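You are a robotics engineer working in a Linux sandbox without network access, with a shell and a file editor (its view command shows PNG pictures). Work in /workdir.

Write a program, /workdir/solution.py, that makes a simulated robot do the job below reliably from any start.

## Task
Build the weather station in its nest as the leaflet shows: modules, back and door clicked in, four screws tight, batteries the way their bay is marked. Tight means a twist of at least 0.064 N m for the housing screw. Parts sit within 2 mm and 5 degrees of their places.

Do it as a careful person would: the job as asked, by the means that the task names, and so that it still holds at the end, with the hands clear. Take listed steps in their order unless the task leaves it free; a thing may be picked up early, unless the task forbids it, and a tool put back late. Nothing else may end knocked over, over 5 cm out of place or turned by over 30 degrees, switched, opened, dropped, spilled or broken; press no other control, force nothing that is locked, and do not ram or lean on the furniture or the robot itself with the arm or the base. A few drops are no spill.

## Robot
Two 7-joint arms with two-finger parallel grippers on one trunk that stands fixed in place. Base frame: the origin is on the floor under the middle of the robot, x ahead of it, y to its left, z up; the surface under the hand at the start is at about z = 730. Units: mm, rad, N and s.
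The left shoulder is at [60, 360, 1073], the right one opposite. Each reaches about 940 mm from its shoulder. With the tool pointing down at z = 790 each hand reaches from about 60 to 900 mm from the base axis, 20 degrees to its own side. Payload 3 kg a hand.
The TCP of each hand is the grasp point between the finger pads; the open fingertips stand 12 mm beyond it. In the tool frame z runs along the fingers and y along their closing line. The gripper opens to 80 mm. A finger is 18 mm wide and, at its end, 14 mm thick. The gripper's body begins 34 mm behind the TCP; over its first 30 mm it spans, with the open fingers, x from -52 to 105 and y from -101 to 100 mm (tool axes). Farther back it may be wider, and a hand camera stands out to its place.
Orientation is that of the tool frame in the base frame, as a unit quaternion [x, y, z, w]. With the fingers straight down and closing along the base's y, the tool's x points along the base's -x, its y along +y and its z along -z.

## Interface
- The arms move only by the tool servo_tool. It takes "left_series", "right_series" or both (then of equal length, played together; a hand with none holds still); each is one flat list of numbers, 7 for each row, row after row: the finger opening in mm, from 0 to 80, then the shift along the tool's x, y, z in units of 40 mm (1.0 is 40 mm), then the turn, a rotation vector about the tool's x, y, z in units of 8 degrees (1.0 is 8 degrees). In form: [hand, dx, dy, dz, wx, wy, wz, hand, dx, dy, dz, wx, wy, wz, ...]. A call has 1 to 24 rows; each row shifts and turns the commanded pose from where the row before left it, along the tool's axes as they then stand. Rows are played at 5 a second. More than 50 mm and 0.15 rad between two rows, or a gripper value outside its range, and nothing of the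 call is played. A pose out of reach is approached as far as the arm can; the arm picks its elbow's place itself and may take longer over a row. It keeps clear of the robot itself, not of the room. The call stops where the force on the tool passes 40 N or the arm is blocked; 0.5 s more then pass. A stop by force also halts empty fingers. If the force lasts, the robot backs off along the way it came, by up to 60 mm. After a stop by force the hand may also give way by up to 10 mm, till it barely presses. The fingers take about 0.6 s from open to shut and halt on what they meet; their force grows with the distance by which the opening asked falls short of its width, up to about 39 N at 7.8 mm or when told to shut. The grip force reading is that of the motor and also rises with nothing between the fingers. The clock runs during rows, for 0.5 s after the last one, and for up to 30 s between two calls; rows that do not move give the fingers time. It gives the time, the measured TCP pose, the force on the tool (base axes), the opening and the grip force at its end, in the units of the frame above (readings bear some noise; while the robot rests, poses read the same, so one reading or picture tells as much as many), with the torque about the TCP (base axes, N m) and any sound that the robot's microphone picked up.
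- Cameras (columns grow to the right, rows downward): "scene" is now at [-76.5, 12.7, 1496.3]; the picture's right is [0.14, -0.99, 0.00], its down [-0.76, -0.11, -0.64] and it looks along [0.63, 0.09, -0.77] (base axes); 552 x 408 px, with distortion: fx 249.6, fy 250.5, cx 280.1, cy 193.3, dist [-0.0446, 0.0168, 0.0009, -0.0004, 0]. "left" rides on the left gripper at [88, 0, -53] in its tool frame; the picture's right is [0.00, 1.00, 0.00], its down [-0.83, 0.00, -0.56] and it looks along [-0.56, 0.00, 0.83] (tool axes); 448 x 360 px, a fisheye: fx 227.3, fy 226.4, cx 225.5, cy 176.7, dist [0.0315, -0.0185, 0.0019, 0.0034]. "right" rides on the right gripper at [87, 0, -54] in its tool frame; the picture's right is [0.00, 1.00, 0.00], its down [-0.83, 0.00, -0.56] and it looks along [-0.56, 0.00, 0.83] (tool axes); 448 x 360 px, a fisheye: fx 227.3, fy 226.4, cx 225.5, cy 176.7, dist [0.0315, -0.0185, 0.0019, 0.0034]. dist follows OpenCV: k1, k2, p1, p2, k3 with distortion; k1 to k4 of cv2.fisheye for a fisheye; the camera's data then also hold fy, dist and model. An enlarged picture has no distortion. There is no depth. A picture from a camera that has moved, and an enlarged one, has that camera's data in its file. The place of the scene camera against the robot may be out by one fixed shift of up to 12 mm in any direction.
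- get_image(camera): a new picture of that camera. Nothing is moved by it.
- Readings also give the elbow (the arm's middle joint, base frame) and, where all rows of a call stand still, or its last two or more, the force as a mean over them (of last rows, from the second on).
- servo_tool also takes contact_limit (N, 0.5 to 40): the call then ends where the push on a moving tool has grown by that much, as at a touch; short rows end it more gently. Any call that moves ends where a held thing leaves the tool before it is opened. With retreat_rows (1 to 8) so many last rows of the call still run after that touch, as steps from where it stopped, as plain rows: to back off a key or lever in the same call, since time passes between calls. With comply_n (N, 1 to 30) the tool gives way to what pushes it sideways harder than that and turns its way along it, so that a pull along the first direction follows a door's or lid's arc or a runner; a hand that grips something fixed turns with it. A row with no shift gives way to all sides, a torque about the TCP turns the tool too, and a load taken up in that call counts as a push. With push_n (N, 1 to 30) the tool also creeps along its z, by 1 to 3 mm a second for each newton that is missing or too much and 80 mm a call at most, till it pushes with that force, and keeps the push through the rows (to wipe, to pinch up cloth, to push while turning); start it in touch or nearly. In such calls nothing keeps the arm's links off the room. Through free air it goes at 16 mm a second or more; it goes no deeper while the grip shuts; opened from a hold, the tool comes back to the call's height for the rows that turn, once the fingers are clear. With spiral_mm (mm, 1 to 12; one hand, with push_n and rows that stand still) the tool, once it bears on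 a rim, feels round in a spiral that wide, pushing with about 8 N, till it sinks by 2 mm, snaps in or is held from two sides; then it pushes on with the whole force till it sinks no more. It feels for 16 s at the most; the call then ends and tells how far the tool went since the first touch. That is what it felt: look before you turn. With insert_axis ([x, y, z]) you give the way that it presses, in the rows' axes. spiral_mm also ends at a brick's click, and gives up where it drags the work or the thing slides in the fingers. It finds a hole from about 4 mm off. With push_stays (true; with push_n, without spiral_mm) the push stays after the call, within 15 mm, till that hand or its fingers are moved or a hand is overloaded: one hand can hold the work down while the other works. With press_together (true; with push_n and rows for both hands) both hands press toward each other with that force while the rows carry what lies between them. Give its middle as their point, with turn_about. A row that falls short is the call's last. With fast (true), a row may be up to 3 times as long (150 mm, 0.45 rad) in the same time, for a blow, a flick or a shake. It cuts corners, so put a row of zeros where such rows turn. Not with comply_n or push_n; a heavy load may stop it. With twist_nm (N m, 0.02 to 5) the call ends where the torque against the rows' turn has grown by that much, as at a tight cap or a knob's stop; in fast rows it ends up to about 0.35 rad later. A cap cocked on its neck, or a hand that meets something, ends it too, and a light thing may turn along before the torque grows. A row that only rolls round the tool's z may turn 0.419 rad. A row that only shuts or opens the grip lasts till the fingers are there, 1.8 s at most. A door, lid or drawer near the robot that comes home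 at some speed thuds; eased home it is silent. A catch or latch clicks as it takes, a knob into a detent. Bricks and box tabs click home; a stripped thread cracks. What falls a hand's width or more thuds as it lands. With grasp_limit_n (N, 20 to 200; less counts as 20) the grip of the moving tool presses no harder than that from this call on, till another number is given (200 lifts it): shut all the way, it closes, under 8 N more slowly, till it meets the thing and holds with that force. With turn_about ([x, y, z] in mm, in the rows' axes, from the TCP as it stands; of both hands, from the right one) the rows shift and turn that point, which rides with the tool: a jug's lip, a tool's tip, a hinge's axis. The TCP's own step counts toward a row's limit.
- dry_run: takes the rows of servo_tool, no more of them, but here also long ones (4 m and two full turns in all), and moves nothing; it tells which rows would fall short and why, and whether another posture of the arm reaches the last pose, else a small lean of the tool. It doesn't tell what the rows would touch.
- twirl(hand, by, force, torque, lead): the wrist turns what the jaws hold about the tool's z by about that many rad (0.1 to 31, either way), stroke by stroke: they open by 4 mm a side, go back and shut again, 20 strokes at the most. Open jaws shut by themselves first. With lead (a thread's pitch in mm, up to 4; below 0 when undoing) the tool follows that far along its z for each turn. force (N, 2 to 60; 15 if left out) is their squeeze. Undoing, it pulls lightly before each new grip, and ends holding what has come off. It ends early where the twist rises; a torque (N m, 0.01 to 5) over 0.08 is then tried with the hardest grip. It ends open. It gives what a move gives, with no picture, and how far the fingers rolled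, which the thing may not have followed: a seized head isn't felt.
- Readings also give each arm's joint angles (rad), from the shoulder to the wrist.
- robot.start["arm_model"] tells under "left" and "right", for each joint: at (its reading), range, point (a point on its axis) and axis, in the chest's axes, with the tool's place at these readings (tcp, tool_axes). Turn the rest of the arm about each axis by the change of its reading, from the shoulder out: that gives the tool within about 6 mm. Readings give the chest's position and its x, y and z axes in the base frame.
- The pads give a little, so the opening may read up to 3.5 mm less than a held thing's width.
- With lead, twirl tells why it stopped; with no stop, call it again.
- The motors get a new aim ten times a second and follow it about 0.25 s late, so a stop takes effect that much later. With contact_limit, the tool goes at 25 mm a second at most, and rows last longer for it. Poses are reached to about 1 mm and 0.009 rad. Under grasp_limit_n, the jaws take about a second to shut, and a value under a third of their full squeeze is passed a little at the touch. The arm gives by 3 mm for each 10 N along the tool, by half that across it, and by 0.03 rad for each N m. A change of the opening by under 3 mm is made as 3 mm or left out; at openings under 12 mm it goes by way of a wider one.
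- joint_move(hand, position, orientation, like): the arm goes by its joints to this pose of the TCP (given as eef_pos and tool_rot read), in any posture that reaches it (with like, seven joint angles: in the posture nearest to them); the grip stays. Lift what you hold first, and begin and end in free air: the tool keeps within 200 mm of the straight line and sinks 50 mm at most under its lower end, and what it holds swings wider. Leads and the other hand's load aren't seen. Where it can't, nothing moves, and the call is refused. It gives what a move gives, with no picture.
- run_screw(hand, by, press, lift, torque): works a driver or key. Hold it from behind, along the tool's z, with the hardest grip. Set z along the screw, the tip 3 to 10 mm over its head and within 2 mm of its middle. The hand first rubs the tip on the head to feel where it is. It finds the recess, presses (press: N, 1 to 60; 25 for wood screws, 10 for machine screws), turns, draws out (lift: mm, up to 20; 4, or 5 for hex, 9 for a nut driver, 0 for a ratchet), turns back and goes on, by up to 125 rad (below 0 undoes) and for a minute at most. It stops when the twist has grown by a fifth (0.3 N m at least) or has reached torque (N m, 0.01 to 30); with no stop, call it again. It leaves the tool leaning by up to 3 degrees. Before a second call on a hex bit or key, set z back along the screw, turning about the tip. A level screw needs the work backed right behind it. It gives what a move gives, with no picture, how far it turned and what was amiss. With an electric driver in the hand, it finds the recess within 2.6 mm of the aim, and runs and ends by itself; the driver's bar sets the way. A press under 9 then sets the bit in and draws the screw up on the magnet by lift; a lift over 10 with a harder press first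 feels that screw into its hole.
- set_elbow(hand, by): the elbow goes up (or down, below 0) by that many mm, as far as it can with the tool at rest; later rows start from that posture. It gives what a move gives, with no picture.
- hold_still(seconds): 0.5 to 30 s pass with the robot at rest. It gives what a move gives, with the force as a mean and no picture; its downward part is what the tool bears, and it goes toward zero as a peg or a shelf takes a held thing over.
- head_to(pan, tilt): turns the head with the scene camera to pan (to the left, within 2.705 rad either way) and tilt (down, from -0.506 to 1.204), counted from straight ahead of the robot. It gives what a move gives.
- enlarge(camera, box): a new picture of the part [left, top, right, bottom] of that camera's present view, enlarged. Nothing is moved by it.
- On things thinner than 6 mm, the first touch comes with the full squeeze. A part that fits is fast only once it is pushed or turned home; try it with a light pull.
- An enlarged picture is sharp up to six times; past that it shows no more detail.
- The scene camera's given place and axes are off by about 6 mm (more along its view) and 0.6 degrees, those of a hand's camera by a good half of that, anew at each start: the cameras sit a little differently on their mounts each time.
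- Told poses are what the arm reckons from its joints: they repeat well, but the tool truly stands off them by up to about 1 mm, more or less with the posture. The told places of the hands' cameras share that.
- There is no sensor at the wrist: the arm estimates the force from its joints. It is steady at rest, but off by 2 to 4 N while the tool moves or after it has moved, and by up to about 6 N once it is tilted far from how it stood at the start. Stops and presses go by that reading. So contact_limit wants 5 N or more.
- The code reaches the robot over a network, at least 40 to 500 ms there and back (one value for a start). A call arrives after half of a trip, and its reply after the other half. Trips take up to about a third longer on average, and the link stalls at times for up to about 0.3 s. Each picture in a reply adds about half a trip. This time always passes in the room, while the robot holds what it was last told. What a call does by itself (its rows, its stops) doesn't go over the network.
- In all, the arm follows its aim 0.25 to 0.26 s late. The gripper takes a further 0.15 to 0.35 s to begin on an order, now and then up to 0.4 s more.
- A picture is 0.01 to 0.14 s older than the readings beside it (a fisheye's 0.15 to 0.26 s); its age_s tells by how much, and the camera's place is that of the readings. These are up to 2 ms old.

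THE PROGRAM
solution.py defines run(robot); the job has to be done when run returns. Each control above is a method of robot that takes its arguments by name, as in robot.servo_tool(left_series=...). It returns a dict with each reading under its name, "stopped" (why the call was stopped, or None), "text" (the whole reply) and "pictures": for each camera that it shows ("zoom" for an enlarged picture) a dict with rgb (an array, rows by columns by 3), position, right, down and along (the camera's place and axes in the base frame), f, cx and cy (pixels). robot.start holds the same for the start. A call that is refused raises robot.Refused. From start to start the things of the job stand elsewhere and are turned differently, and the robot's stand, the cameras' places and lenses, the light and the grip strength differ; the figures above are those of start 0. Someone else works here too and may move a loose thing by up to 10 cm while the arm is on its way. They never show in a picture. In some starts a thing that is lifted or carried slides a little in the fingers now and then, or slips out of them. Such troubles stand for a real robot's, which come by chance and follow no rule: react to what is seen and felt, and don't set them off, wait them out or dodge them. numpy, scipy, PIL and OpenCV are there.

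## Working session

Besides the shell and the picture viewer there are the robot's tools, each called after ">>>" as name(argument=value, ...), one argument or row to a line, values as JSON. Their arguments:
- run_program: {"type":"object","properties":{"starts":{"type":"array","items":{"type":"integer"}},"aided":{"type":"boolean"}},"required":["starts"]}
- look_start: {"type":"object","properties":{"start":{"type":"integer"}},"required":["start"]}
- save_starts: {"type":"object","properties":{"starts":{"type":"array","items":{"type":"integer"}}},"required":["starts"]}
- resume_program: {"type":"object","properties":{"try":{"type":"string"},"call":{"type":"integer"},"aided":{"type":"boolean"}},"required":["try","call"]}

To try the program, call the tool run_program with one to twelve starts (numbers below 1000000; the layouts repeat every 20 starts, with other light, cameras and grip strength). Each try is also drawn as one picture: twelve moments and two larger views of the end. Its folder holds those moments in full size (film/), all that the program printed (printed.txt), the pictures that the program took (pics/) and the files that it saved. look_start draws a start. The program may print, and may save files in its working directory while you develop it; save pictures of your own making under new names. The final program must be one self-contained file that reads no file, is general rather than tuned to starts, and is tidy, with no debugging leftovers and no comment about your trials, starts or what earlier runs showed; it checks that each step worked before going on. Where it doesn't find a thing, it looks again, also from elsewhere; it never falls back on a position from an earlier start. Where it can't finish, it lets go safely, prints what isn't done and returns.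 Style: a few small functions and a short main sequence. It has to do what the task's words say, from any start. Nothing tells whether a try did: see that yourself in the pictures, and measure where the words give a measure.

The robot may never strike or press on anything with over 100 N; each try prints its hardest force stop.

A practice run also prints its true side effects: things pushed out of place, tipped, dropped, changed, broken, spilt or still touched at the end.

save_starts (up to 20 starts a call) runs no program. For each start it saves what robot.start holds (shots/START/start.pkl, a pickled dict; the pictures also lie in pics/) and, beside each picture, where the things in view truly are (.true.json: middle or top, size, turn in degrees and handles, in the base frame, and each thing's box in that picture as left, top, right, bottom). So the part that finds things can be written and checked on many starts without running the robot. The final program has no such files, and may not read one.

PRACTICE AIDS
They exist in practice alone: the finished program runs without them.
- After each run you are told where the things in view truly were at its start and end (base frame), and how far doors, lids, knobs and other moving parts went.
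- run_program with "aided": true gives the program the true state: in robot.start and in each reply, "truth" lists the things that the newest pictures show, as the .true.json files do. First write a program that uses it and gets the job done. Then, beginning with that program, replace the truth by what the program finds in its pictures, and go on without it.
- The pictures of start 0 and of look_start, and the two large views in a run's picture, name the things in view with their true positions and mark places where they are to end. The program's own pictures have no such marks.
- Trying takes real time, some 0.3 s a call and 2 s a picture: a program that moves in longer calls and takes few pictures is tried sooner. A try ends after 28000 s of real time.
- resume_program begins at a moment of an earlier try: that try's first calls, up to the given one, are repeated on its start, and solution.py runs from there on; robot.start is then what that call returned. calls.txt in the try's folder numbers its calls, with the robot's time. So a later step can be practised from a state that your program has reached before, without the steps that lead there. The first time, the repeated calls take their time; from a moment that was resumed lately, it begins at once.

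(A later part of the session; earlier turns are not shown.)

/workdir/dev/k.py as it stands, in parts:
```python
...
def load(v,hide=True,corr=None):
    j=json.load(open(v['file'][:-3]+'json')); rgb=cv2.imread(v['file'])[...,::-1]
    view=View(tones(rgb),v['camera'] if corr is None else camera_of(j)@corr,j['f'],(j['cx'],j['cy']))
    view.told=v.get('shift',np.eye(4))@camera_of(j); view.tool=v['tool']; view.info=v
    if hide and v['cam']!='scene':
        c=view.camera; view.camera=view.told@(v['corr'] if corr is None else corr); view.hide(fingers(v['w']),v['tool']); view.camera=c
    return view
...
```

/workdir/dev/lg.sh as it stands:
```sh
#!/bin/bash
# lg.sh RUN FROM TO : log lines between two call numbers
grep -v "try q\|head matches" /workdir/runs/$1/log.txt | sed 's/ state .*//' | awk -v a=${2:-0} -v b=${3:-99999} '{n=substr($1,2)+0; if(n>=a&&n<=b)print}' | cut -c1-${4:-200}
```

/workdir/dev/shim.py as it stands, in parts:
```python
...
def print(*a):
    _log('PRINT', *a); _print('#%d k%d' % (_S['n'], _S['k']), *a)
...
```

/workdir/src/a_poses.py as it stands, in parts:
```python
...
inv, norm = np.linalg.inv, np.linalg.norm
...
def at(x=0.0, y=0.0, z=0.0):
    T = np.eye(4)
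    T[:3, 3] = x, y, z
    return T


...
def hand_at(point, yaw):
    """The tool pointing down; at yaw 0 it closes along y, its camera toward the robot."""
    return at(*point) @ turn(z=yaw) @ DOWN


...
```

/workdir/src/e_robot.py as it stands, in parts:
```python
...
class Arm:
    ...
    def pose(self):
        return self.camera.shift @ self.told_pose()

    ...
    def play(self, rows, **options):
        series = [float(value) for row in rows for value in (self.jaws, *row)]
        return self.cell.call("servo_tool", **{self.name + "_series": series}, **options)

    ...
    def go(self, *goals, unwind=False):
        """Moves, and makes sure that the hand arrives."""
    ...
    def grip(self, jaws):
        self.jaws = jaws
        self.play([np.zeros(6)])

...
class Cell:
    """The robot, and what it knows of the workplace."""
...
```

```bash
cd /workdir && cat runs/011_start0/printed.txt | cut -c1-260 | head -40; ls runs/011_start0 runs/017_start0 runs/017_start0/film; cat runs/017_start0/printed.txt | cut -c1-200 | head -20
```

```text
grip [ 666.9 -169.2  761.9] w 17.2 F [-2.3 -0.1  2.2] g 38.6 | 
touch [568.2  97.7 773.3] w 17.2 F [-1.2 -0.1  0.2] g 39.0 | stopped in row 16 (right hand): the force on the tool changed by as much as was asked; 
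     T main board [569.0, 72.0, 763.0] -90.0 0
     T main board [569.0, 72.0, 763.0] -90.0 0
grip [624.9 -79.6 755.3] w 0.0 F [-2.1  0.8 -1.1] g 29.0 | 
touch [567.6  16.2 774.2] w 0.0 F [-2.9  0.  -0.2] g 29.3 | stopped in row 16 (right hand): the force on the tool changed by as much as was asked; 
     T pressure module [544.0, -92.0, 744.0] 41.0 0
push [565.3  14.3 774.1] w 0.0 F [0.4 1.3 9.4] g 30.3 | the right tool went since the first touch: [-3.1, -2.0, -0.1]
     T pressure module [544.0, -92.0, 744.0] 41.0 0
the right hand fell short of its aim
grip [672.8 -62.9 754.6] w 29.0 F [-0.8  0.7  1.1] g 39.5 | 
touch [568.5  44.3 779.3] w 29.0 F [-0.2 -0.6 -0.1] g 39.0 | stopped in row 11 (right hand): the force on the tool changed by as much as was asked; 
     T radio module [569.0, 44.0, 770.0] -90.0 0
push [565.9  45.6 775.6] w 29.0 F [-0.1 -0.5  1.6] g 39.3 | the right tool went since the first touch: [-2.9, 0.5, -3.6] heard: snap stopped in row 8 (right hand): it sank and bears again, or is held from two sides; the commanded pose is now the measured one
     T radio module [567.0, 45.0, 766.0] -90.0 0
     T radio module [567.0, 45.0, 766.0] -90.0 0
grip [ 606.2 -220.3  756.3] w 38.9 F [-3.2  3.3  0.1] g 38.7 | 
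touch [568.9  73.5 781.8] w 38.7 F [-0.4  1.   1.3] g 38.5 | stopped in row 9 (right hand): the force on the tool changed by as much as was asked; 
     T key block [570.0, 72.0, 773.0] 90.0 0
push [566.2  74.  777.3] w 38.7 F [-4.  -3.6  9.8] g 38.1 | the right tool went since the first touch: [-3.2, 0.0, -4.5]
     T key block [567.0, 73.0, 769.0] 90.0 0
     T key block [568.0, 73.0, 770.0] 90.0 0
runs/011_start0:
calls.txt
film
film.png
pics
printed.txt
solution.py

runs/017_start0:
calls.txt
film
film.png
pics
printed.txt
solution.py

runs/017_start0/film:
00_185s.png
01_196s.png
02_196s.png
03_207s.png
04_207s.png
05_219s.png
06_219s.png
07_232s.png
08_232s.png
09_245s.png
10_245s.png
11_256s.png
touch [566.2  15.7 783.9] w 0.0 F [-2.5  0.2  3.4] g 30.2 | stopped in row 11 (right hand): the force on the tool changed by as much as was asked; 
press [566.3  16.2 783.7] w 0.0 F [-1.9 -0.1  6.7] g 30.0 | 
press [566.8  16.5 782.5] w 0.0 F [-2.8 -0.4 12.7] g 29.8 | heard: snap
up 60 [566.3  15.8 837.2] w 0.0 F [ 0.2  0.  -0.1] g 30.5 | 
     T pressure module [568.0, 16.0, 765.0] 90.0 0
     T station front housing [568.0, 75.0, 761.0] -90.0 0
grip [668.1 364.4 759.6] w 71.1 F [-1.4  2.2  0.2] g 38.5 | 
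touch [567.1  83.4 779.1] w 71.1 F [-1.4  0.2  2.9] g 38.9 | stopped in row 23 (left hand): the force on the tool changed by as much as was asked; 
     T station back housing [567.0, 74.0, 769.0] -90.0 0
press [567.3  83.3 778.9] w 71.1 F [-2.7 -0.5  8.4] g 39.1 | 
press [567.3  83.3 778.8] w 71.1 F [-2.2  0.6 12.7] g 38.9 | 
press [567.8  83.3 778.7] w 71.1 F [-4.6  2.1 19.3] g 39.1 | 
press [567.9  83.3 777.9] w 71.1 F [-6.6  3.3 25.5] g 39.0 | heard: snap
     T station back housing [568.0, 74.0, 768.0] -90.0 0
     T station front housing [568.0, 74.0, 761.0] -90.0 0
up 11.8182 [566.9  83.9 777.9] w 71.1 F [ 0.5 -0.2 -0.2] g 38.9 | 
up 100 [566.4  84.1 878.5] w 80.1 F [-0.2  1.   1.3] g 0.2 | 
     T station back housing [567.0, 75.0, 768.0] -90.0 0
     T station front housing [567.0, 75.0, 761.0] -90.0 0
```

```bash
cd /workdir && ls runs/046_start13/*.jpg | grep -i radio | head -20; grep -i "radio" truth.txt | head -22 | cut -c1-200; ls shots/13 shots/13/pics
```

```text
runs/046_start13/f0443_identify_RADIO.jpg
runs/046_start13/f0450_take_RADIO.jpg
runs/046_start13/f0465_check_load_RADIO.jpg
runs/046_start13/f0481_identify_RADIO.jpg
runs/046_start13/f0490_take_RADIO.jpg
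runs/046_start13/f0502_check_load_RADIO.jpg
runs/046_start13/f0504_check_load_RADIO.jpg
runs/046_start13/f0531_is_seated_RADIO.jpg
runs/046_start13/f0538_identify_RADIO.jpg
runs/046_start13/f0547_take_RADIO.jpg
runs/046_start13/f0560_check_load_RADIO.jpg
runs/046_start13/f0562_check_load_RADIO.jpg
runs/046_start13/f0589_is_seated_RADIO.jpg
runs/046_start13/f0595_identify_RADIO.jpg
runs/046_start13/f0604_take_RADIO.jpg
runs/046_start13/f0617_check_load_RADIO.jpg
runs/046_start13/f0619_check_load_RADIO.jpg
runs/046_start13/f0645_is_seated_RADIO.jpg
runs/046_start13/f0651_identify_RADIO.jpg
runs/046_start13/f0660_take_RADIO.jpg
    radio module [673.0, -63.0, 745.0] [18.0, 30.0, 14.0] -158.0 0 
    radio module [516.0, -68.0, 745.0]  117.0 0 
    radio module [406.0, -400.0, 741.0]  6.0 16 
    radio module [733.0, -68.0, 745.0]  61.0 0 
    radio module [799.0, -1.0, 745.0]  -24.0 0 
    radio module [806.0, -80.0, 745.0]  -81.0 0 
    radio module [785.0, -270.0, 743.0]  140.0 23 
    radio module [762.0, 93.0, 745.0]  -33.0 0 
    radio module [799.0, -105.0, 745.0]  54.0 0 
    radio module [639.0, -243.0, 745.0]  51.0 0 
    radio module [640.0, -478.0, 745.0]  89.0 0 
    radio module [443.0, -173.0, 745.0]  69.0 0 
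    radio module [469.0, -155.0, 745.0]  -98.0 0 
    radio module [519.0, -298.0, 742.0]  132.0 17 
    radio module [471.0, -149.0, 745.0]  -119.0 0 
    radio module [607.0, -375.0, 745.0]  125.0 0 
    radio module [722.0, -115.0, 745.0]  0.0 0 
    radio module [724.0, 158.0, 745.0]  54.0 0 
    radio module [785.0, 50.0, 745.0]  -94.0 0 
    radio module [763.0, 64.0, 745.0]  -79.0 0 
shots/13:
pics
start.pkl

shots/13/pics:
000_left.json
000_left.png
000_left.true.json
000_right.json
000_right.png
000_right.true.json
000_scene.json
000_scene.png
000_scene.true.json
```

```bash
cd /workdir && python3 - <<'E'
import cv2,numpy as np
a=[cv2.imread(f'runs/046_start13/{n}.jpg') for n in ('f0490_take_RADIO','f0531_is_seated_RADIO')]
w=max(i.shape[1] for i in a)
cv2.imwrite('dev/m.png',np.vstack([np.pad(i,((0,0),(0,w-i.shape[1]),(0,0))) for i in a]))
E
```

```text
(no output)
```

View /workdir/dev/m.png

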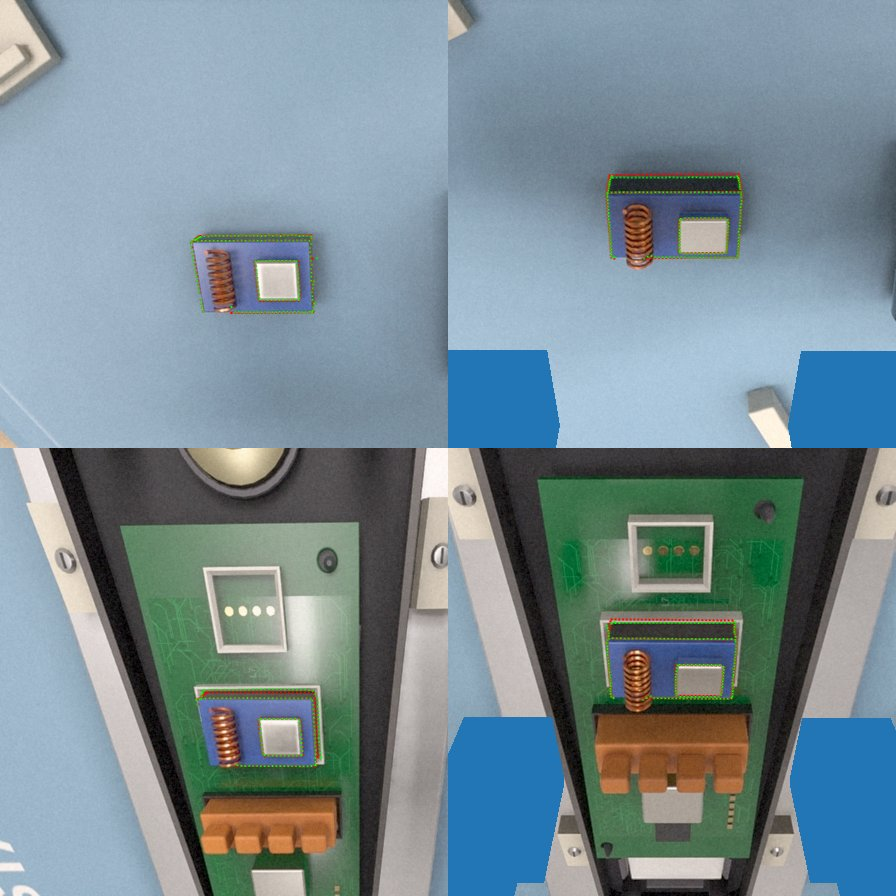

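```bash
cd /workdir && python3 - <<'E'
import json,glob,collections,numpy as np
D=collections.defaultdict(list)
for s in range(20):
    T=json.load(open(f'shots/{s}/pics/000_scene.true.json'))
    T=T if isinstance(T,list) else T.get('things',T)
    nest=[t for t in T if 'front housing' in t['name']][0]
    for t in T:
        c=t.get('centre') or t.get('top')
        D[t['name']].append((np.array(c)-[*nest['centre'][:2],0],t.get('size')))
for k,v in D.items():
    a=np.array([x[0] for x in v]); print(k[:40].ljust(40),len(v),a.min(0).round(),a.max(0).round(),v[0][1])
E
```

```text
Traceback (most recent call last):
  File "<stdin>", line 6, in <module>
IndexError: list index out of range
```

```bash
cd /workdir && python3 - <<'E'
import cv2,numpy as np
ims=[cv2.resize(cv2.imread(f'shots/{s}/pics/000_scene.png')[60:330,60:520],None,fx=1.35,fy=1.35,interpolation=cv2.INTER_CUBIC) for s in (4,0,10,17)]
cv2.imwrite('dev/m.png',np.vstack([np.hstack(ims[:2]),np.hstack(ims[2:])]))
E
```

```text
(no output)
```

View /workdir/dev/m.png

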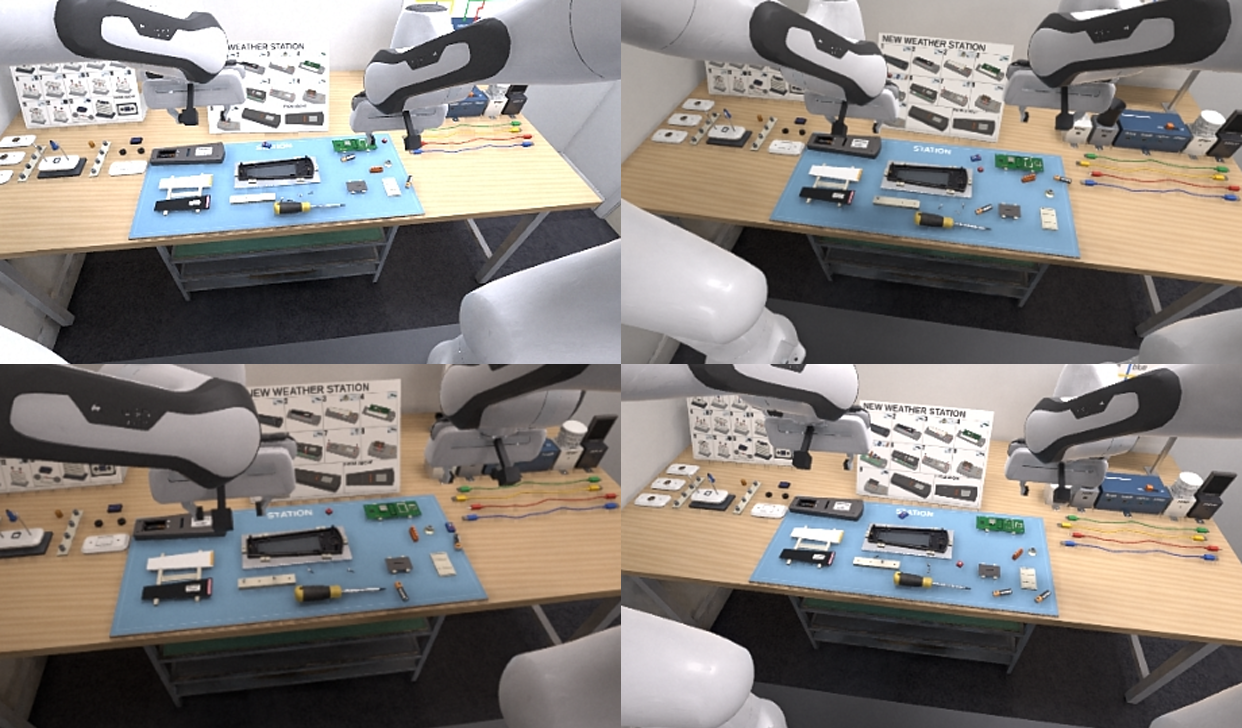

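```bash
cd /workdir && python3 - <<'E'
import json,glob,collections,numpy as np
D=collections.defaultdict(list)
for s in range(20):
    T={}
    for c in ('scene','left','right'):
        t=json.load(open(f'shots/{s}/pics/000_{c}.true.json'))
        t=t if isinstance(t,list) else t.get('things',t)
        for x in t: T[x['name'],tuple(x.get('centre') or x.get('top'))]=x
    T=list(T.values())
    nest=[t for t in T if 'front housing' in t['name']]
    if not nest: print('no nest',s); continue
    for t in T:
        c=t.get('centre') or t.get('top')
        D[t['name']].append((np.array(c)-[*nest[0]['centre'][:2],0],t.get('size')))
for k,v in D.items():
    a=np.array([x[0] for x in v]); print(k[:34].ljust(34),len(v),a.min(0).round(),a.max(0).round(),v[0][1])
E
```

```text
no nest 0
no nest 1
no nest 2
no nest 3
no nest 4
no nest 6
no nest 7
no nest 8
no nest 9
no nest 10
no nest 11
no nest 12
no nest 13
no nest 14
no nest 15
no nest 16
no nest 17
no nest 18
no nest 19
display glass                      1 [-102.  275.  747.] [-102.  275.  747.] [154.0, 50.0, 3.0]
backlight panel                    1 [-18. 275. 747.] [-18. 275. 747.] [154.0, 50.0, 3.0]
speaker                            1 [  33. -344.  745.] [  33. -344.  745.] [26.0, 26.0, 14.0]
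main board                         1 [ 100. -270.  752.] [ 100. -270.  752.] [146.0, 55.0, 12.0]
key block                          1 [   5. -300.  749.] [   5. -300.  749.] [12.0, 40.0, 21.0]
radio module                       1 [138.  -5. 745.] [138.  -5. 745.] [18.0, 30.0, 14.0]
pressure module                    1 [ -38. -422.  736.] [ -38. -422.  736.] [14.0, 14.0, 12.0]
station back housing               1 [162. 339. 748.] [162. 339. 748.] [235.0, 85.0, 24.0]
battery door                       1 [ -85. -235.  749.] [ -85. -235.  749.] [59.0, 38.0, 6.0]
black and copper battery           2 [-144. -245.  745.] [ -35. -240.  745.] [50.0, 14.0, 14.0]
battery cradle                     1 [ -95. -340.  742.] [ -95. -340.  742.] [40.0, 68.0, 8.0]
screw rack                         1 [-100.   75.  743.] [-100.   75.  743.] [24.0, 128.0, 11.0]
cover rest                         1 [ -85. -235.  742.] [ -85. -235.  742.] [40.0, 48.0, 8.0]
cross screwdriver                  1 [-150.  -85.  753.] [-150.  -85.  753.] [204.0, 34.0, 31.0]
station front housing              1 [  0.   0. 761.] [  0.   0. 761.] [235.0, 85.0, 31.0]
```

```bash
cd /workdir && dev/lg.sh 046_start0 100 260 170 | grep -v "servo_tool" | grep -A1 "check_load\|lower\|PRINT" | grep -v "^--" | head -50; ls runs/046_start0/*check_load* | head -20
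```

```text
#127 194s   lower left left -0.2 err [-1.  -0.3 -0.2] [0.2 0.2 0.2] [465.5 344.9 758.2] lean[0.2 0.2] yaw-90 F [-0.5, 1.5, 0.4]
#128 196s   gripped left display glass fit w 42.2 slip [ 0.3  0.  -0.2] [ 0.  -0.1  0. ]
#130 197s   fit check_load GLASS q0.94 moved [0.2 0.4 0.2] [-0.2 -0.2  0.5]
#130 197s     slip [0.4 0.3 0. ] [-0.2 -0.3  0.5] w 42.2 TRUE d=[ 1.  -0.4 -1. ] yaw-90.0 tilt0
#132 201s   fit check_load GLASS q0.75 moved [ 0.1  0.3 -1.3] [-0.1  1.1  0.3]
#132 201s     slip [ 0.5  0.6 -1.1] [-0.3  0.8  0.8] w 42.2 TRUE d=[ 0.7 -0.4  1.1] yaw-90.0 tilt0
#138 209s   lower left left 2.8 err [ 0.1 -1.6  3.1] [-0.1 -0.3 -0.1] [567.7  82.9 771.3] lean[-0.8  0.2] yaw-89 F [-1.9, 2.5, 3.7]
#149 223s   fit locate FRONT q0.80 moved [ 0.7 -0.1  0.1] [-0.  0.  0.] [568.7  74.6 744.9] lean[-0.   0.2] yaw-0.0 TRUE d=[-0.2 -0.4  1.4] yaw-90.0 tilt0
#193 280s   lower left left -0.1 err [-0.1  0.1 -0.1] [ 0.2 -0.  -0.1] [550.2 345.3 758.5] lean[ 0.2 -0. ] yaw-90 F [-1.3, 0.1, 2.1]
#194 281s   gripped left backlight fit w 42.2 slip [-0.1  0.  -0.2] [-0.  -0.3  0. ]
#196 283s   fit check_load BACKLIGHT q0.91 moved [0.  0.3 0. ] [-0.1  0.   0.4]
#196 283s     slip [-0.1  0.2 -0.2] [-0.1 -0.2  0.4] w 42.2 TRUE d=[ 0.3 -0.3 -0.3] yaw-90.0 tilt0
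#198 286s   fit check_load BACKLIGHT q0.67 moved [-0.   0.3 -2. ] [-0.   1.7  0.4]
#198 286s     slip [-0.1  0.5 -2.1] [-0.1  1.5  0.8] w 42.2 TRUE d=[ 0.2 -0.4  2. ] yaw-90.0 tilt0
#204 294s   lower left left 3.6 err [ 0.4 -0.   4.2] [-0.2 -0.1 -0. ] [568.8  85.3 771.6] lean[-1.7  0.2] yaw-89 F [-0.6, 0.5, 3.6]
#207 297s   fit check_load BACKLIGHT q0.75 moved [ 0.   0.3 -1.1] [0.  0.9 0.3]
#207 297s     slip [-0.1  0.7 -3.1] [-0.1  2.3  1.1] w 42.2 TRUE d=[ 1.7 -0.7  3.1] yaw-89.0 tilt1
#207 297s PRINT Trying again: the backlight has slid in the fingers.
#213 311s   lower left left 14.3 err [ 0.3 -0.2 14.7] [ 0.  -0.3 -0.5] [ 493.9 -150.5  763.2] lean[-2.3 -0.1] yaw-95 F [0.2, 1.4, 2.8]
#215 314s MOUNT 1 backlight
#246 364s   lower right left 0.7 err [-0.2  0.5  0.7] [ 0.2 -0.1 -0.4] [ 495.7 -151.7  763.6] lean[ 0.2 -0.1] yaw86 F [-2.3, 0.3, -0.5]
#248 367s PRINT Trying again: the backlight was not gripped.
#249 369s MOUNT 1 backlight
runs/046_start0/f0130_check_load_GLASS.jpg
runs/046_start0/f0132_check_load_GLASS.jpg
runs/046_start0/f0196_check_load_BACKLIGHT.jpg
runs/046_start0/f0198_check_load_BACKLIGHT.jpg
runs/046_start0/f0207_check_load_BACKLIGHT.jpg
```

```bash
cd /workdir && python3 - <<'E'
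import cv2,numpy as np
a=[cv2.imread(f'runs/046_start0/{n}.jpg') for n in ('f0130_check_load_GLASS','f0132_check_load_GLASS','f0196_check_load_BACKLIGHT','f0198_check_load_BACKLIGHT')]
print([i.shape for i in a])
a=[cv2.resize(i,None,fx=1.4,fy=1.4,interpolation=cv2.INTER_CUBIC) for i in a]
cv2.imwrite('dev/m.png',np.vstack([np.hstack(a[:2]),np.hstack(a[2:])]))
E
```

```text
[(448, 448, 3), (448, 448, 3), (448, 448, 3), (448, 448, 3)]
```

View /workdir/dev/m.png

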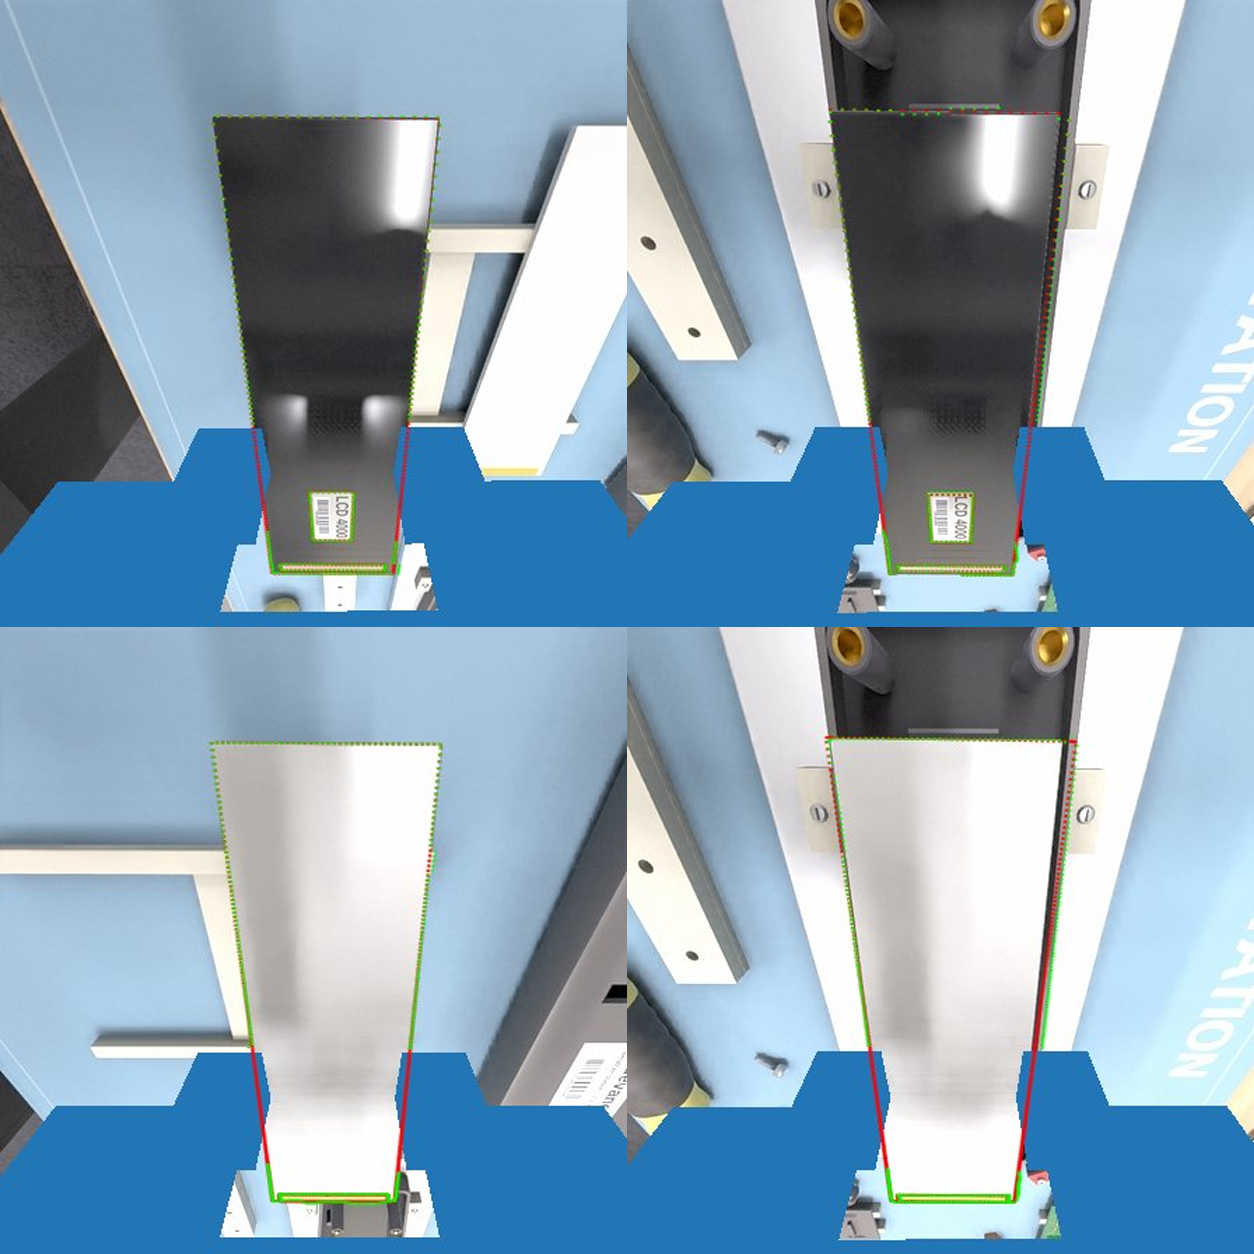

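```bash
cd /workdir && cat > solution.py <<'E'
import numpy as np
def run(robot):
    for f in (8,12,20,28):
        r=robot.servo_tool(right_series=[0,0,0,0,0,0,0]*6,push_n=f)
        print(f,r['right_eef_pos'],r['right_contact_force'],r['right_opening'],'snap' in r['text'])
        if 'snap' in r['text']: break
E
cat dev/b3.py; cat dev/refine.py
```

```text
from refine import *
from b1 import STARTS
np.set_printoptions(legacy='1.25')
X=pickle.load(open('b1.pkl','rb'))
def make(d):
    case=mirrored([(6,d['a0']),(17,d['a1']),(29,d['a2']),(40.5,d['a3']),(d['s0'],-106.5),(d['s1'],112),(d['c'],116),(23,d['e'])])
    holes=[(s*d['hx0'],d['hy0']) for s in (-1,1)]+[(s*d['hx1'],d['hy1']) for s in (-1,1)]
    panel=mirrored([(d['p0'],-d['pl']),(d['p1'],d['pl'])])
    sh=lambda rim,crown,dx,dy:Solid('grey',corners_of([prism('',case,rim),prism('',np.array(case)*(1-np.array([dx,dy])/np.max(case,axis=0)),crown)]))
    return dict(FRONT=[sh(d['zt'],d['zb'],d['df'],d['dy'])]+[prism('grey',disc(d['R'],*h),14,d['zi']) for h in holes]+[prism('yellow',disc(d['r'],*h),d['zi']) for h in holes],
      PLATE=[prism('white',rect(d['nw'],d['nl']),d['n0'],d['n1'])],
      BACKLIGHT=[prism("white",panel,0,3),prism("yellow",rect(d['yw'],d['yl'],0,d['yy']),3)],
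      GLASS=[prism("mirror",panel,0,3),prism("black",panel,d["gz"]),prism("pink",rect(d['gw'],d['gl'],0,d['gy']),3),prism("white",rect(d['fw'],d['fl'],0,d['fy']),3)],
      BACK=[sh(d['b0'],d['bt'],d['db'],d['dby']),prism("white",rect(d['lw'],d['ll'],0,d['ly']),d['bz']),prism("black",rect(d['bw'],d['bl'],0,d['by']),d['bz'])]+[prism("black",disc(d['br'],*h),d['bz']) for h in holes],
      BOARD=BOARD)
D0=dict(df=1,dy=1,db=1,dby=1,b0=0,R=3.8,gz=3,a0=-117.3,a1=-116,a2=-113.2,a3=-109,s0=42.3,s1=29.3,c=27.2,e=117.5,hx0=28,hy0=-96,hx1=18,hy1=106,zb=1.5,zt=13.6,zi=32,r=2.96,
  p0=24.8,p1=17.25,pl=77,yw=43.6,yl=5.9,yy=-74.2,gw=42.4,gl=5.4,gy=-71.65,fw=14.5,fl=30.3,fy=-35,bt=23,bz=24,lw=34.2,ll=50.3,ly=-52.2,bw=38.8,bl=59.8,by=66.7,br=2.3,nw=111,nl=259,n0=-2,n1=1)
sets=[]
for s in STARTS:
    R=records(f'045_start{s}')
    for r in R:
        if r['who']=='cal':
            cam=r['views'][0]['cam']; x=X[s,cam]; dz=r['more'][1]-758.3
            corr=nudge(x[:6]); st=r['guess']@nudge(x[6:]); h=745+dz-st[2,3]
            v=load(r['views'][1]); corr=at(*(v.told[:3,:3].T@(0,0,h)))@corr; st=at(z=h)@st
            S=dict(s=s,cam=cam,corr=corr,dz=dz,things=[['FRONT',st,[load(v,corr=corr) for v in r['views'][1:13]]]],r=r); sets.append(S)
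        if r['who']=='part':
            V=[load(v,corr=S['corr']) for v in r['views']]; sh=make(D0)[r['name']]; g=at(z=S['dz'])@r['guess']
            p,q=fit(V,sh,g,np.array([3,3,.01,.01,.01,2]))
            print(s,S['cam'],r['name'],(p-g)[:3,3],rotvec(p),round(q,2))
            if q>.4: S['things'].append([r['name'],p,V])
D=dict(D0)
def solve(S,reach):
    sh=make(D); n=len(S['things']); obs=[]
    for k,(name,p,V) in enumerate(S['things']):
        for v in V:
            v.camera=v.told@S['corr']
            fn=lambda x,k=k,p=p,v=v:(p@nudge(x[6+6*k:12+6*k]),v.told@S['corr']@nudge(x[:6]))
            obs.append((find_edges(v,sh[name],p,reach),name,fn))
    fr=[4,4,4,.4,.4,.4]+[3,3,.15,.08,.08,1]*n
    x0=np.zeros(6+6*n)
    for k,(name,p,V) in enumerate(S['things']): x0[8+6*k]=p[2,3]-S['dz']-dict(FRONT=745,BACK=738).get(name,746); x0[9+6*k:11+6*k]=rotvec(p)[:2]
    x=least_squares(lambda x:np.hstack([weighed(e.misfit(*fn(x)),reach) for e,_,fn in obs]+[(x+x0)/fr]),np.zeros(6+6*n),max_nfev=6).x
    S['corr']=S['corr']@nudge(x[:6])
    for k,t in enumerate(S['things']): t[1]=t[1]@nudge(x[6+6*k:12+6*k])
    obs=[(e,name,(lambda y,fn=fn,c=S['corr'],k=k:0)) for e,name,fn in obs] and [(e,name,(lambda y,k=k,v=e.view:(S['things'][k][1]@nudge(y[6+6*k:12+6*k]),v.told@S['corr']@nudge(y[:6])))) for (e,name,_),k in zip(obs,[k for k,t in enumerate(S['things']) for _ in t[2]])]
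    return obs,fr
for reach in (2,1.2,1,.8,.8):
    items=[solve(S,reach) for S in sets]
    D,sd,m=step(make,D,{},items,reach,D0); print(reach,round(m,3),{k:round(float(v),2) for k,v in D.items()},flush=True)
print({k:round(float(v),2) for k,v in sd.items()})
for S in sets: print(S['s'],S['cam'],S['corr'][:3,3],rotvec(S['corr']),(S['things'][0][1]-S['r']['guess'])[:3,3],rotvec(S['things'][0][1]),[round(t[1][2,3]-S['dz'],2) for t in S['things']])
pickle.dump((D,{(S['s'],S['cam']):(S['corr'],[(t[0],t[1]) for t in S['things']]) for S in sets}),open('b3.pkl','wb'))
from k import *
def bary(shape,pts):
    """each point as a mix of two corners of a solid"""
    C=np.vstack([s.corners for s in shape]); I=[];J=[];o=0
    for s in shape:
        n=len(s.corners); i,j=np.triu_indices(n,1); I+=list(i+o);J+=list(j+o);o+=n
    I,J=np.array(I),np.array(J); A,B=C[I],C[J]; d=B-A; L=(d*d).sum(1)+1e-9
    out=[]
    for p in pts:
        t=np.clip(((p-A)*d).sum(1)/L,0,1); e=norm(A+t[:,None]*d-p,axis=1)+1e-6*np.sqrt(L); k=e.argmin(); out.append((I[k],J[k],t[k]))
    out=np.array(out).reshape(-1,3); return out[:,0].astype(int),out[:,1].astype(int),out[:,2:]
def step(make,dims,sig,items,reach,dims0):
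    """items: (list of (edges, key, fn(x)->(pose,camera)), n, freedom). make(dims)->{key:shape}"""
    names=list(dims); S=make(dims); C={k:np.vstack([s.corners for s in v]) for k,v in S.items()}
    dC=[{k:(np.vstack([s.corners for s in v])-C[k])/.01 for k,v in make({**dims,n:dims[n]+.01}).items()} for n in names]
    H=np.diag([1/sig.get(n,1.)**2 for n in names]); g=H@np.array([dims[n]-dims0[n] for n in names]); rs=[]
    for obs,fr in items:
        n=len(fr); Jx=[];Jd=[];R=[]
        for e,key,fn in obs:
            if len(e.points)<3: continue
            r=e.misfit(*fn(np.zeros(n))); w=1/np.sqrt(1+(4*r/reach)**2)**2/.15*np.sqrt(12/max(len(r),50)); rs.append(r)
            Jx.append(np.stack([(e.misfit(*fn(np.eye(n)[i]*.01))-r)/.01 for i in range(n)],1)*w[:,None])
            i,j,t=bary(S[key],e.points); P=e.points; col=[]
            for d in dC:
                e.points=P+.01*(d[key][i]*(1-t)+d[key][j]*t); col.append((e.misfit(*fn(np.zeros(n)))-r)/.01)
            e.points=P; Jd.append(np.stack(col,1)*w[:,None]); R.append(r*w)
        if not R: continue
        Jx,Jd,R=np.vstack(Jx),np.vstack(Jd),np.hstack(R)
        A=inv(Jx.T@Jx+np.diag(1/np.array(fr,float)**2)); B=Jd.T@Jx
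        H+=Jd.T@Jd-B@A@B.T; g+=Jd.T@R-B@A@Jx.T@R
    d=-np.linalg.solve(H,g); sd=np.sqrt(np.diag(inv(H)))
    return {n:dims[n]+x for n,x in zip(names,d)},dict(zip(names,sd)),np.median(abs(np.hstack(rs)))
```

>>> resume_program(
  try="046_start13",
  call=511,
  aided=true,
)

```text
start 13: the program ran to its end; ended at 643 s after 4 calls; force stops 0; side effects: wx pcb is still touched; wx radio is still touched; picture: runs/047_start13/film.png
truly, at the start (base frame, mm): display glass middle [466.0, 400.0, 747.0], turned -90.0 degrees; backlight panel middle [550.0, 400.0, 747.0], turned -90.0 degrees; speaker middle [564.0, -251.0, 745.0], turned 79.0 degrees; main board middle [668.0, -145.0, 752.0], turned -90.0 degrees; key block middle [547.0, -175.0, 749.0], turned 135.0 degrees; radio module middle [519.0, -298.0, 742.0], turned 132.0 degrees; pressure module middle [396.0, -207.0, 744.0], turned 173.0 degrees; station back housing middle [668.0, 405.0, 750.0], turned -90.0 degrees; housing screw middle [468.0, 251.0, 750.0], turned -90.0 degrees; housing screw middle [484.0, 103.0, 741.0], turned -123.0 degrees; housing screw middle [477.0, 59.0, 741.0], turned -79.0 degrees; housing screw middle [468.0, 149.0, 750.0], turned -90.0 degrees; battery door middle [483.0, -110.0, 749.0], turned -90.0 degrees; black and copper battery middle [415.0, -147.0, 745.0], turned 102.0 degrees; black and copper battery middle [594.0, -126.0, 745.0], turned 161.0 degrees; cover rest middle [483.0, -110.0, 742.0], turned -90.0 degrees
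truly, at the end (base frame, mm): display glass middle [569.0, 140.0, 750.0], turned -90.0 degrees; backlight panel middle [568.0, 140.0, 753.0], turned -90.0 degrees; speaker middle [569.0, 27.0, 755.0], turned 27.0 degrees; main board middle [569.0, 121.0, 763.0], turned -90.0 degrees; key block middle [569.0, 122.0, 769.0], turned 90.0 degrees; radio module middle [569.0, 93.0, 766.0], turned -90.0 degrees; pressure module middle [396.0, -207.0, 744.0], turned 173.0 degrees; station back housing middle [668.0, 405.0, 750.0], turned -90.0 degrees; housing screw middle [484.0, 103.0, 741.0], turned -123.0 degrees; housing screw middle [477.0, 59.0, 741.0], turned -79.0 degrees; housing screw middle [468.0, 149.0, 750.0], turned -90.0 degrees; battery door middle [483.0, -110.0, 749.0], turned -90.0 degrees; black and copper battery middle [415.0, -147.0, 745.0], turned 102.0 degrees; black and copper battery middle [594.0, -126.0, 745.0], turned 161.0 degrees; station front housing middle [569.0, 125.0, 761.0], turned -90.0 degrees; assembly nest middle [568.0, 125.0, 746.0], turned -90.0 degrees
8 [568.7, 93.1, 776.0] [-1.2, 1.5, 8.0] 29.0 False
12 [568.9, 93.3, 775.9] [-0.8, 0.6, 11.3] 29.0 False
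20 [569.0, 93.7, 775.7] [-3.1, 0.0, 18.5] 29.0 False
28 [569.2, 93.7, 774.5] [-6.0, -3.5, 27.2] 29.0 True
```

```bash
cd /workdir && cat src/a_poses.py src/b_shapes.py src/c_vision.py src/d_parts.py src/e_robot.py > solution.py && cat >> solution.py <<'E'

def run(robot):
    cell=Cell(robot); arm=cell.arms[1]; arm.jaws=0
    arm.grip(39); arm.go(at(z=35)@arm.pose); arm.grip(0)
    tool=hand_at((568.2-3,93.4,795),0)
    arm.go(at(z=15)@tool); arm.go(tool)
    for f in (5,8,12,16,20,24,28,30):
        r=arm.play([np.zeros(6)]*(12 if f==5 else 6),push_n=f)
        print(f,r['right_eef_pos'],r['right_contact_force'],r['right_opening'],'snap' in r['text'])
        if 'snap' in r['text']: break
E
```

```text
(no output)
```

>>> resume_program(
  try="046_start13",
  call=511,
  aided=true,
)

```text
start 13: the program ran to its end; ended at 662 s after 17 calls; force stops 0; side effects: wx radio is still touched; picture: runs/048_start13/film.png
truly, at the start (base frame, mm): display glass middle [466.0, 400.0, 747.0], turned -90.0 degrees; backlight panel middle [550.0, 400.0, 747.0], turned -90.0 degrees; speaker middle [564.0, -251.0, 745.0], turned 79.0 degrees; main board middle [668.0, -145.0, 752.0], turned -90.0 degrees; key block middle [547.0, -175.0, 749.0], turned 135.0 degrees; radio module middle [519.0, -298.0, 742.0], turned 132.0 degrees; pressure module middle [396.0, -207.0, 744.0], turned 173.0 degrees; station back housing middle [668.0, 405.0, 750.0], turned -90.0 degrees; housing screw middle [468.0, 251.0, 750.0], turned -90.0 degrees; housing screw middle [484.0, 103.0, 741.0], turned -123.0 degrees; housing screw middle [477.0, 59.0, 741.0], turned -79.0 degrees; housing screw middle [468.0, 149.0, 750.0], turned -90.0 degrees;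 battery door middle [483.0, -110.0, 749.0], turned -90.0 degrees; black and copper battery middle [415.0, -147.0, 745.0], turned 102.0 degrees; black and copper battery middle [594.0, -126.0, 745.0], turned 161.0 degrees; cover rest middle [483.0, -110.0, 742.0], turned -90.0 degrees
truly, at the end (base frame, mm): display glass middle [569.0, 141.0, 750.0], turned -90.0 degrees; backlight panel middle [568.0, 141.0, 753.0], turned -90.0 degrees; speaker middle [569.0, 28.0, 756.0], turned 27.0 degrees; main board middle [569.0, 122.0, 763.0], turned -90.0 degrees; key block middle [569.0, 123.0, 769.0], turned 90.0 degrees; radio module middle [570.0, 95.0, 767.0], turned -90.0 degrees; pressure module middle [396.0, -207.0, 744.0], turned 173.0 degrees; station back housing middle [668.0, 405.0, 750.0], turned -90.0 degrees; housing screw middle [484.0, 103.0, 741.0], turned -123.0 degrees; housing screw middle [477.0, 59.0, 741.0], turned -79.0 degrees; housing screw middle [468.0, 149.0, 750.0], turned -90.0 degrees; battery door middle [483.0, -110.0, 749.0], turned -90.0 degrees; black and copper battery middle [415.0, -147.0, 745.0], turned 102.0 degrees; black and copper battery middle [594.0, -126.0, 745.0], turned 161.0 degrees; station front housing middle [569.0, 126.0, 761.0], turned -90.0 degrees; assembly nest middle [568.0, 125.0, 746.0], turned -90.0 degrees
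5 [565.5, 93.8, 786.7] [-0.3, -0.4, 4.9] 0.0 False
8 [566.1, 93.7, 786.0] [-0.5, -1.2, 8.1] 0.0 False
12 [566.2, 94.0, 785.9] [-1.7, -2.2, 11.8] 0.0 False
16 [566.3, 94.5, 786.0] [-2.4, -1.8, 15.3] 0.0 False
20 [566.5, 94.8, 785.9] [-1.6, -2.7, 18.4] 0.0 False
24 [567.0, 94.9, 785.8] [-2.7, -2.0, 21.9] 0.0 False
28 [567.1, 94.9, 785.7] [-5.3, -4.2, 27.8] 0.0 False
30 [567.1, 95.0, 785.7] [-6.2, -5.1, 29.9] 0.0 False
```

```bash
cd /workdir && cat src/a_poses.py src/b_shapes.py src/c_vision.py src/d_parts.py src/e_robot.py > solution.py && cat >> solution.py <<'E'

def run(robot):
    cell=Cell(robot); arm=cell.arms[1]; arm.jaws=0
    arm.grip(39); arm.go(at(z=35)@arm.pose); arm.grip(0)
    tool=hand_at((568.2,93.4,790),90)
    arm.go(at(z=15)@tool); arm.go(tool)
    start=arm.pose
    for f in (6,10,14,18,22,26,30,30,0,0):
        F=np.array(cell.reply['right_contact_force'])@arm.pose[:3,:3]
        d=(inv(arm.pose)@start)[:2,3]+.15*F[:2]
        rows=[np.r_[d/40,0 if f else 1.3/40,0,0,0]]+[np.zeros(6)]*(9 if f==6 else 5)
        r=arm.play(rows,**(dict(push_n=f) if f else {}))
        print(f,d.round(1),r['right_eef_pos'],r['right_contact_force'],r['stopped'],'snap' in r['text'])
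        if 'snap' in r['text']: break
E
```

```text
(no output)
```

>>> resume_program(
  try="046_start13",
  call=511,
)

```text
start 13: the program ran to its end; ended at 655 s after 15 calls; force stops 0; side effects: wx radio is still touched; picture: runs/049_start13/film.png
truly, at the start (base frame, mm): display glass middle [466.0, 400.0, 747.0], turned -90.0 degrees; backlight panel middle [550.0, 400.0, 747.0], turned -90.0 degrees; speaker middle [564.0, -251.0, 745.0], turned 79.0 degrees; main board middle [668.0, -145.0, 752.0], turned -90.0 degrees; key block middle [547.0, -175.0, 749.0], turned 135.0 degrees; radio module middle [519.0, -298.0, 742.0], turned 132.0 degrees; pressure module middle [396.0, -207.0, 744.0], turned 173.0 degrees; station back housing middle [668.0, 405.0, 750.0], turned -90.0 degrees; housing screw middle [468.0, 251.0, 750.0], turned -90.0 degrees; housing screw middle [484.0, 103.0, 741.0], turned -123.0 degrees; housing screw middle [477.0, 59.0, 741.0], turned -79.0 degrees; housing screw middle [468.0, 149.0, 750.0], turned -90.0 degrees; battery door middle [483.0, -110.0, 749.0], turned -90.0 degrees; black and copper battery middle [415.0, -147.0, 745.0], turned 102.0 degrees; black and copper battery middle [594.0, -126.0, 745.0], turned 161.0 degrees; cover rest middle [483.0, -110.0, 742.0], turned -90.0 degrees
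truly, at the end (base frame, mm): backlight panel middle [567.0, 140.0, 753.0], turned -90.0 degrees; speaker middle [568.0, 27.0, 756.0], turned 27.0 degrees; main board middle [568.0, 121.0, 763.0], turned -90.0 degrees; key block middle [568.0, 122.0, 769.0], turned 90.0 degrees; radio module middle [568.0, 93.0, 766.0], turned -90.0 degrees; pressure module middle [396.0, -207.0, 744.0], turned 173.0 degrees; station back housing middle [668.0, 405.0, 750.0], turned -90.0 degrees; housing screw middle [468.0, 251.0, 750.0], turned -90.0 degrees; housing screw middle [484.0, 103.0, 741.0], turned -123.0 degrees; housing screw middle [477.0, 59.0, 741.0], turned -79.0 degrees; housing screw middle [468.0, 149.0, 750.0], turned -90.0 degrees; battery door middle [483.0, -110.0, 749.0], turned -90.0 degrees; black and copper battery middle [415.0, -147.0, 745.0], turned 102.0 degrees; black and copper battery middle [594.0, -126.0, 745.0], turned 161.0 degrees; station front housing middle [567.0, 125.0, 761.0], turned -90.0 degrees; assembly nest middle [568.0, 125.0, 746.0], turned -90.0 degrees
6 [-0.2 -0. ] [569.7, 94.2, 786.2] [-0.7, -1.1, 6.3] None False
10 [0.7 1.2] [569.5, 94.2, 785.9] [-0.4, -0.7, 11.3] None False
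14 [0.6 0.9] [569.1, 94.1, 785.8] [1.4, 0.8, 14.1] None False
18 [0.3 0.2] [569.1, 94.2, 785.6] [0.3, -0.2, 17.7] None False
22 [0.5 0.4] [569.2, 94.2, 785.5] [-0.7, 0.4, 21.4] None False
26 [0.4 0.6] [569.2, 93.8, 784.7] [-1.2, -1.4, 26.5] None True
```

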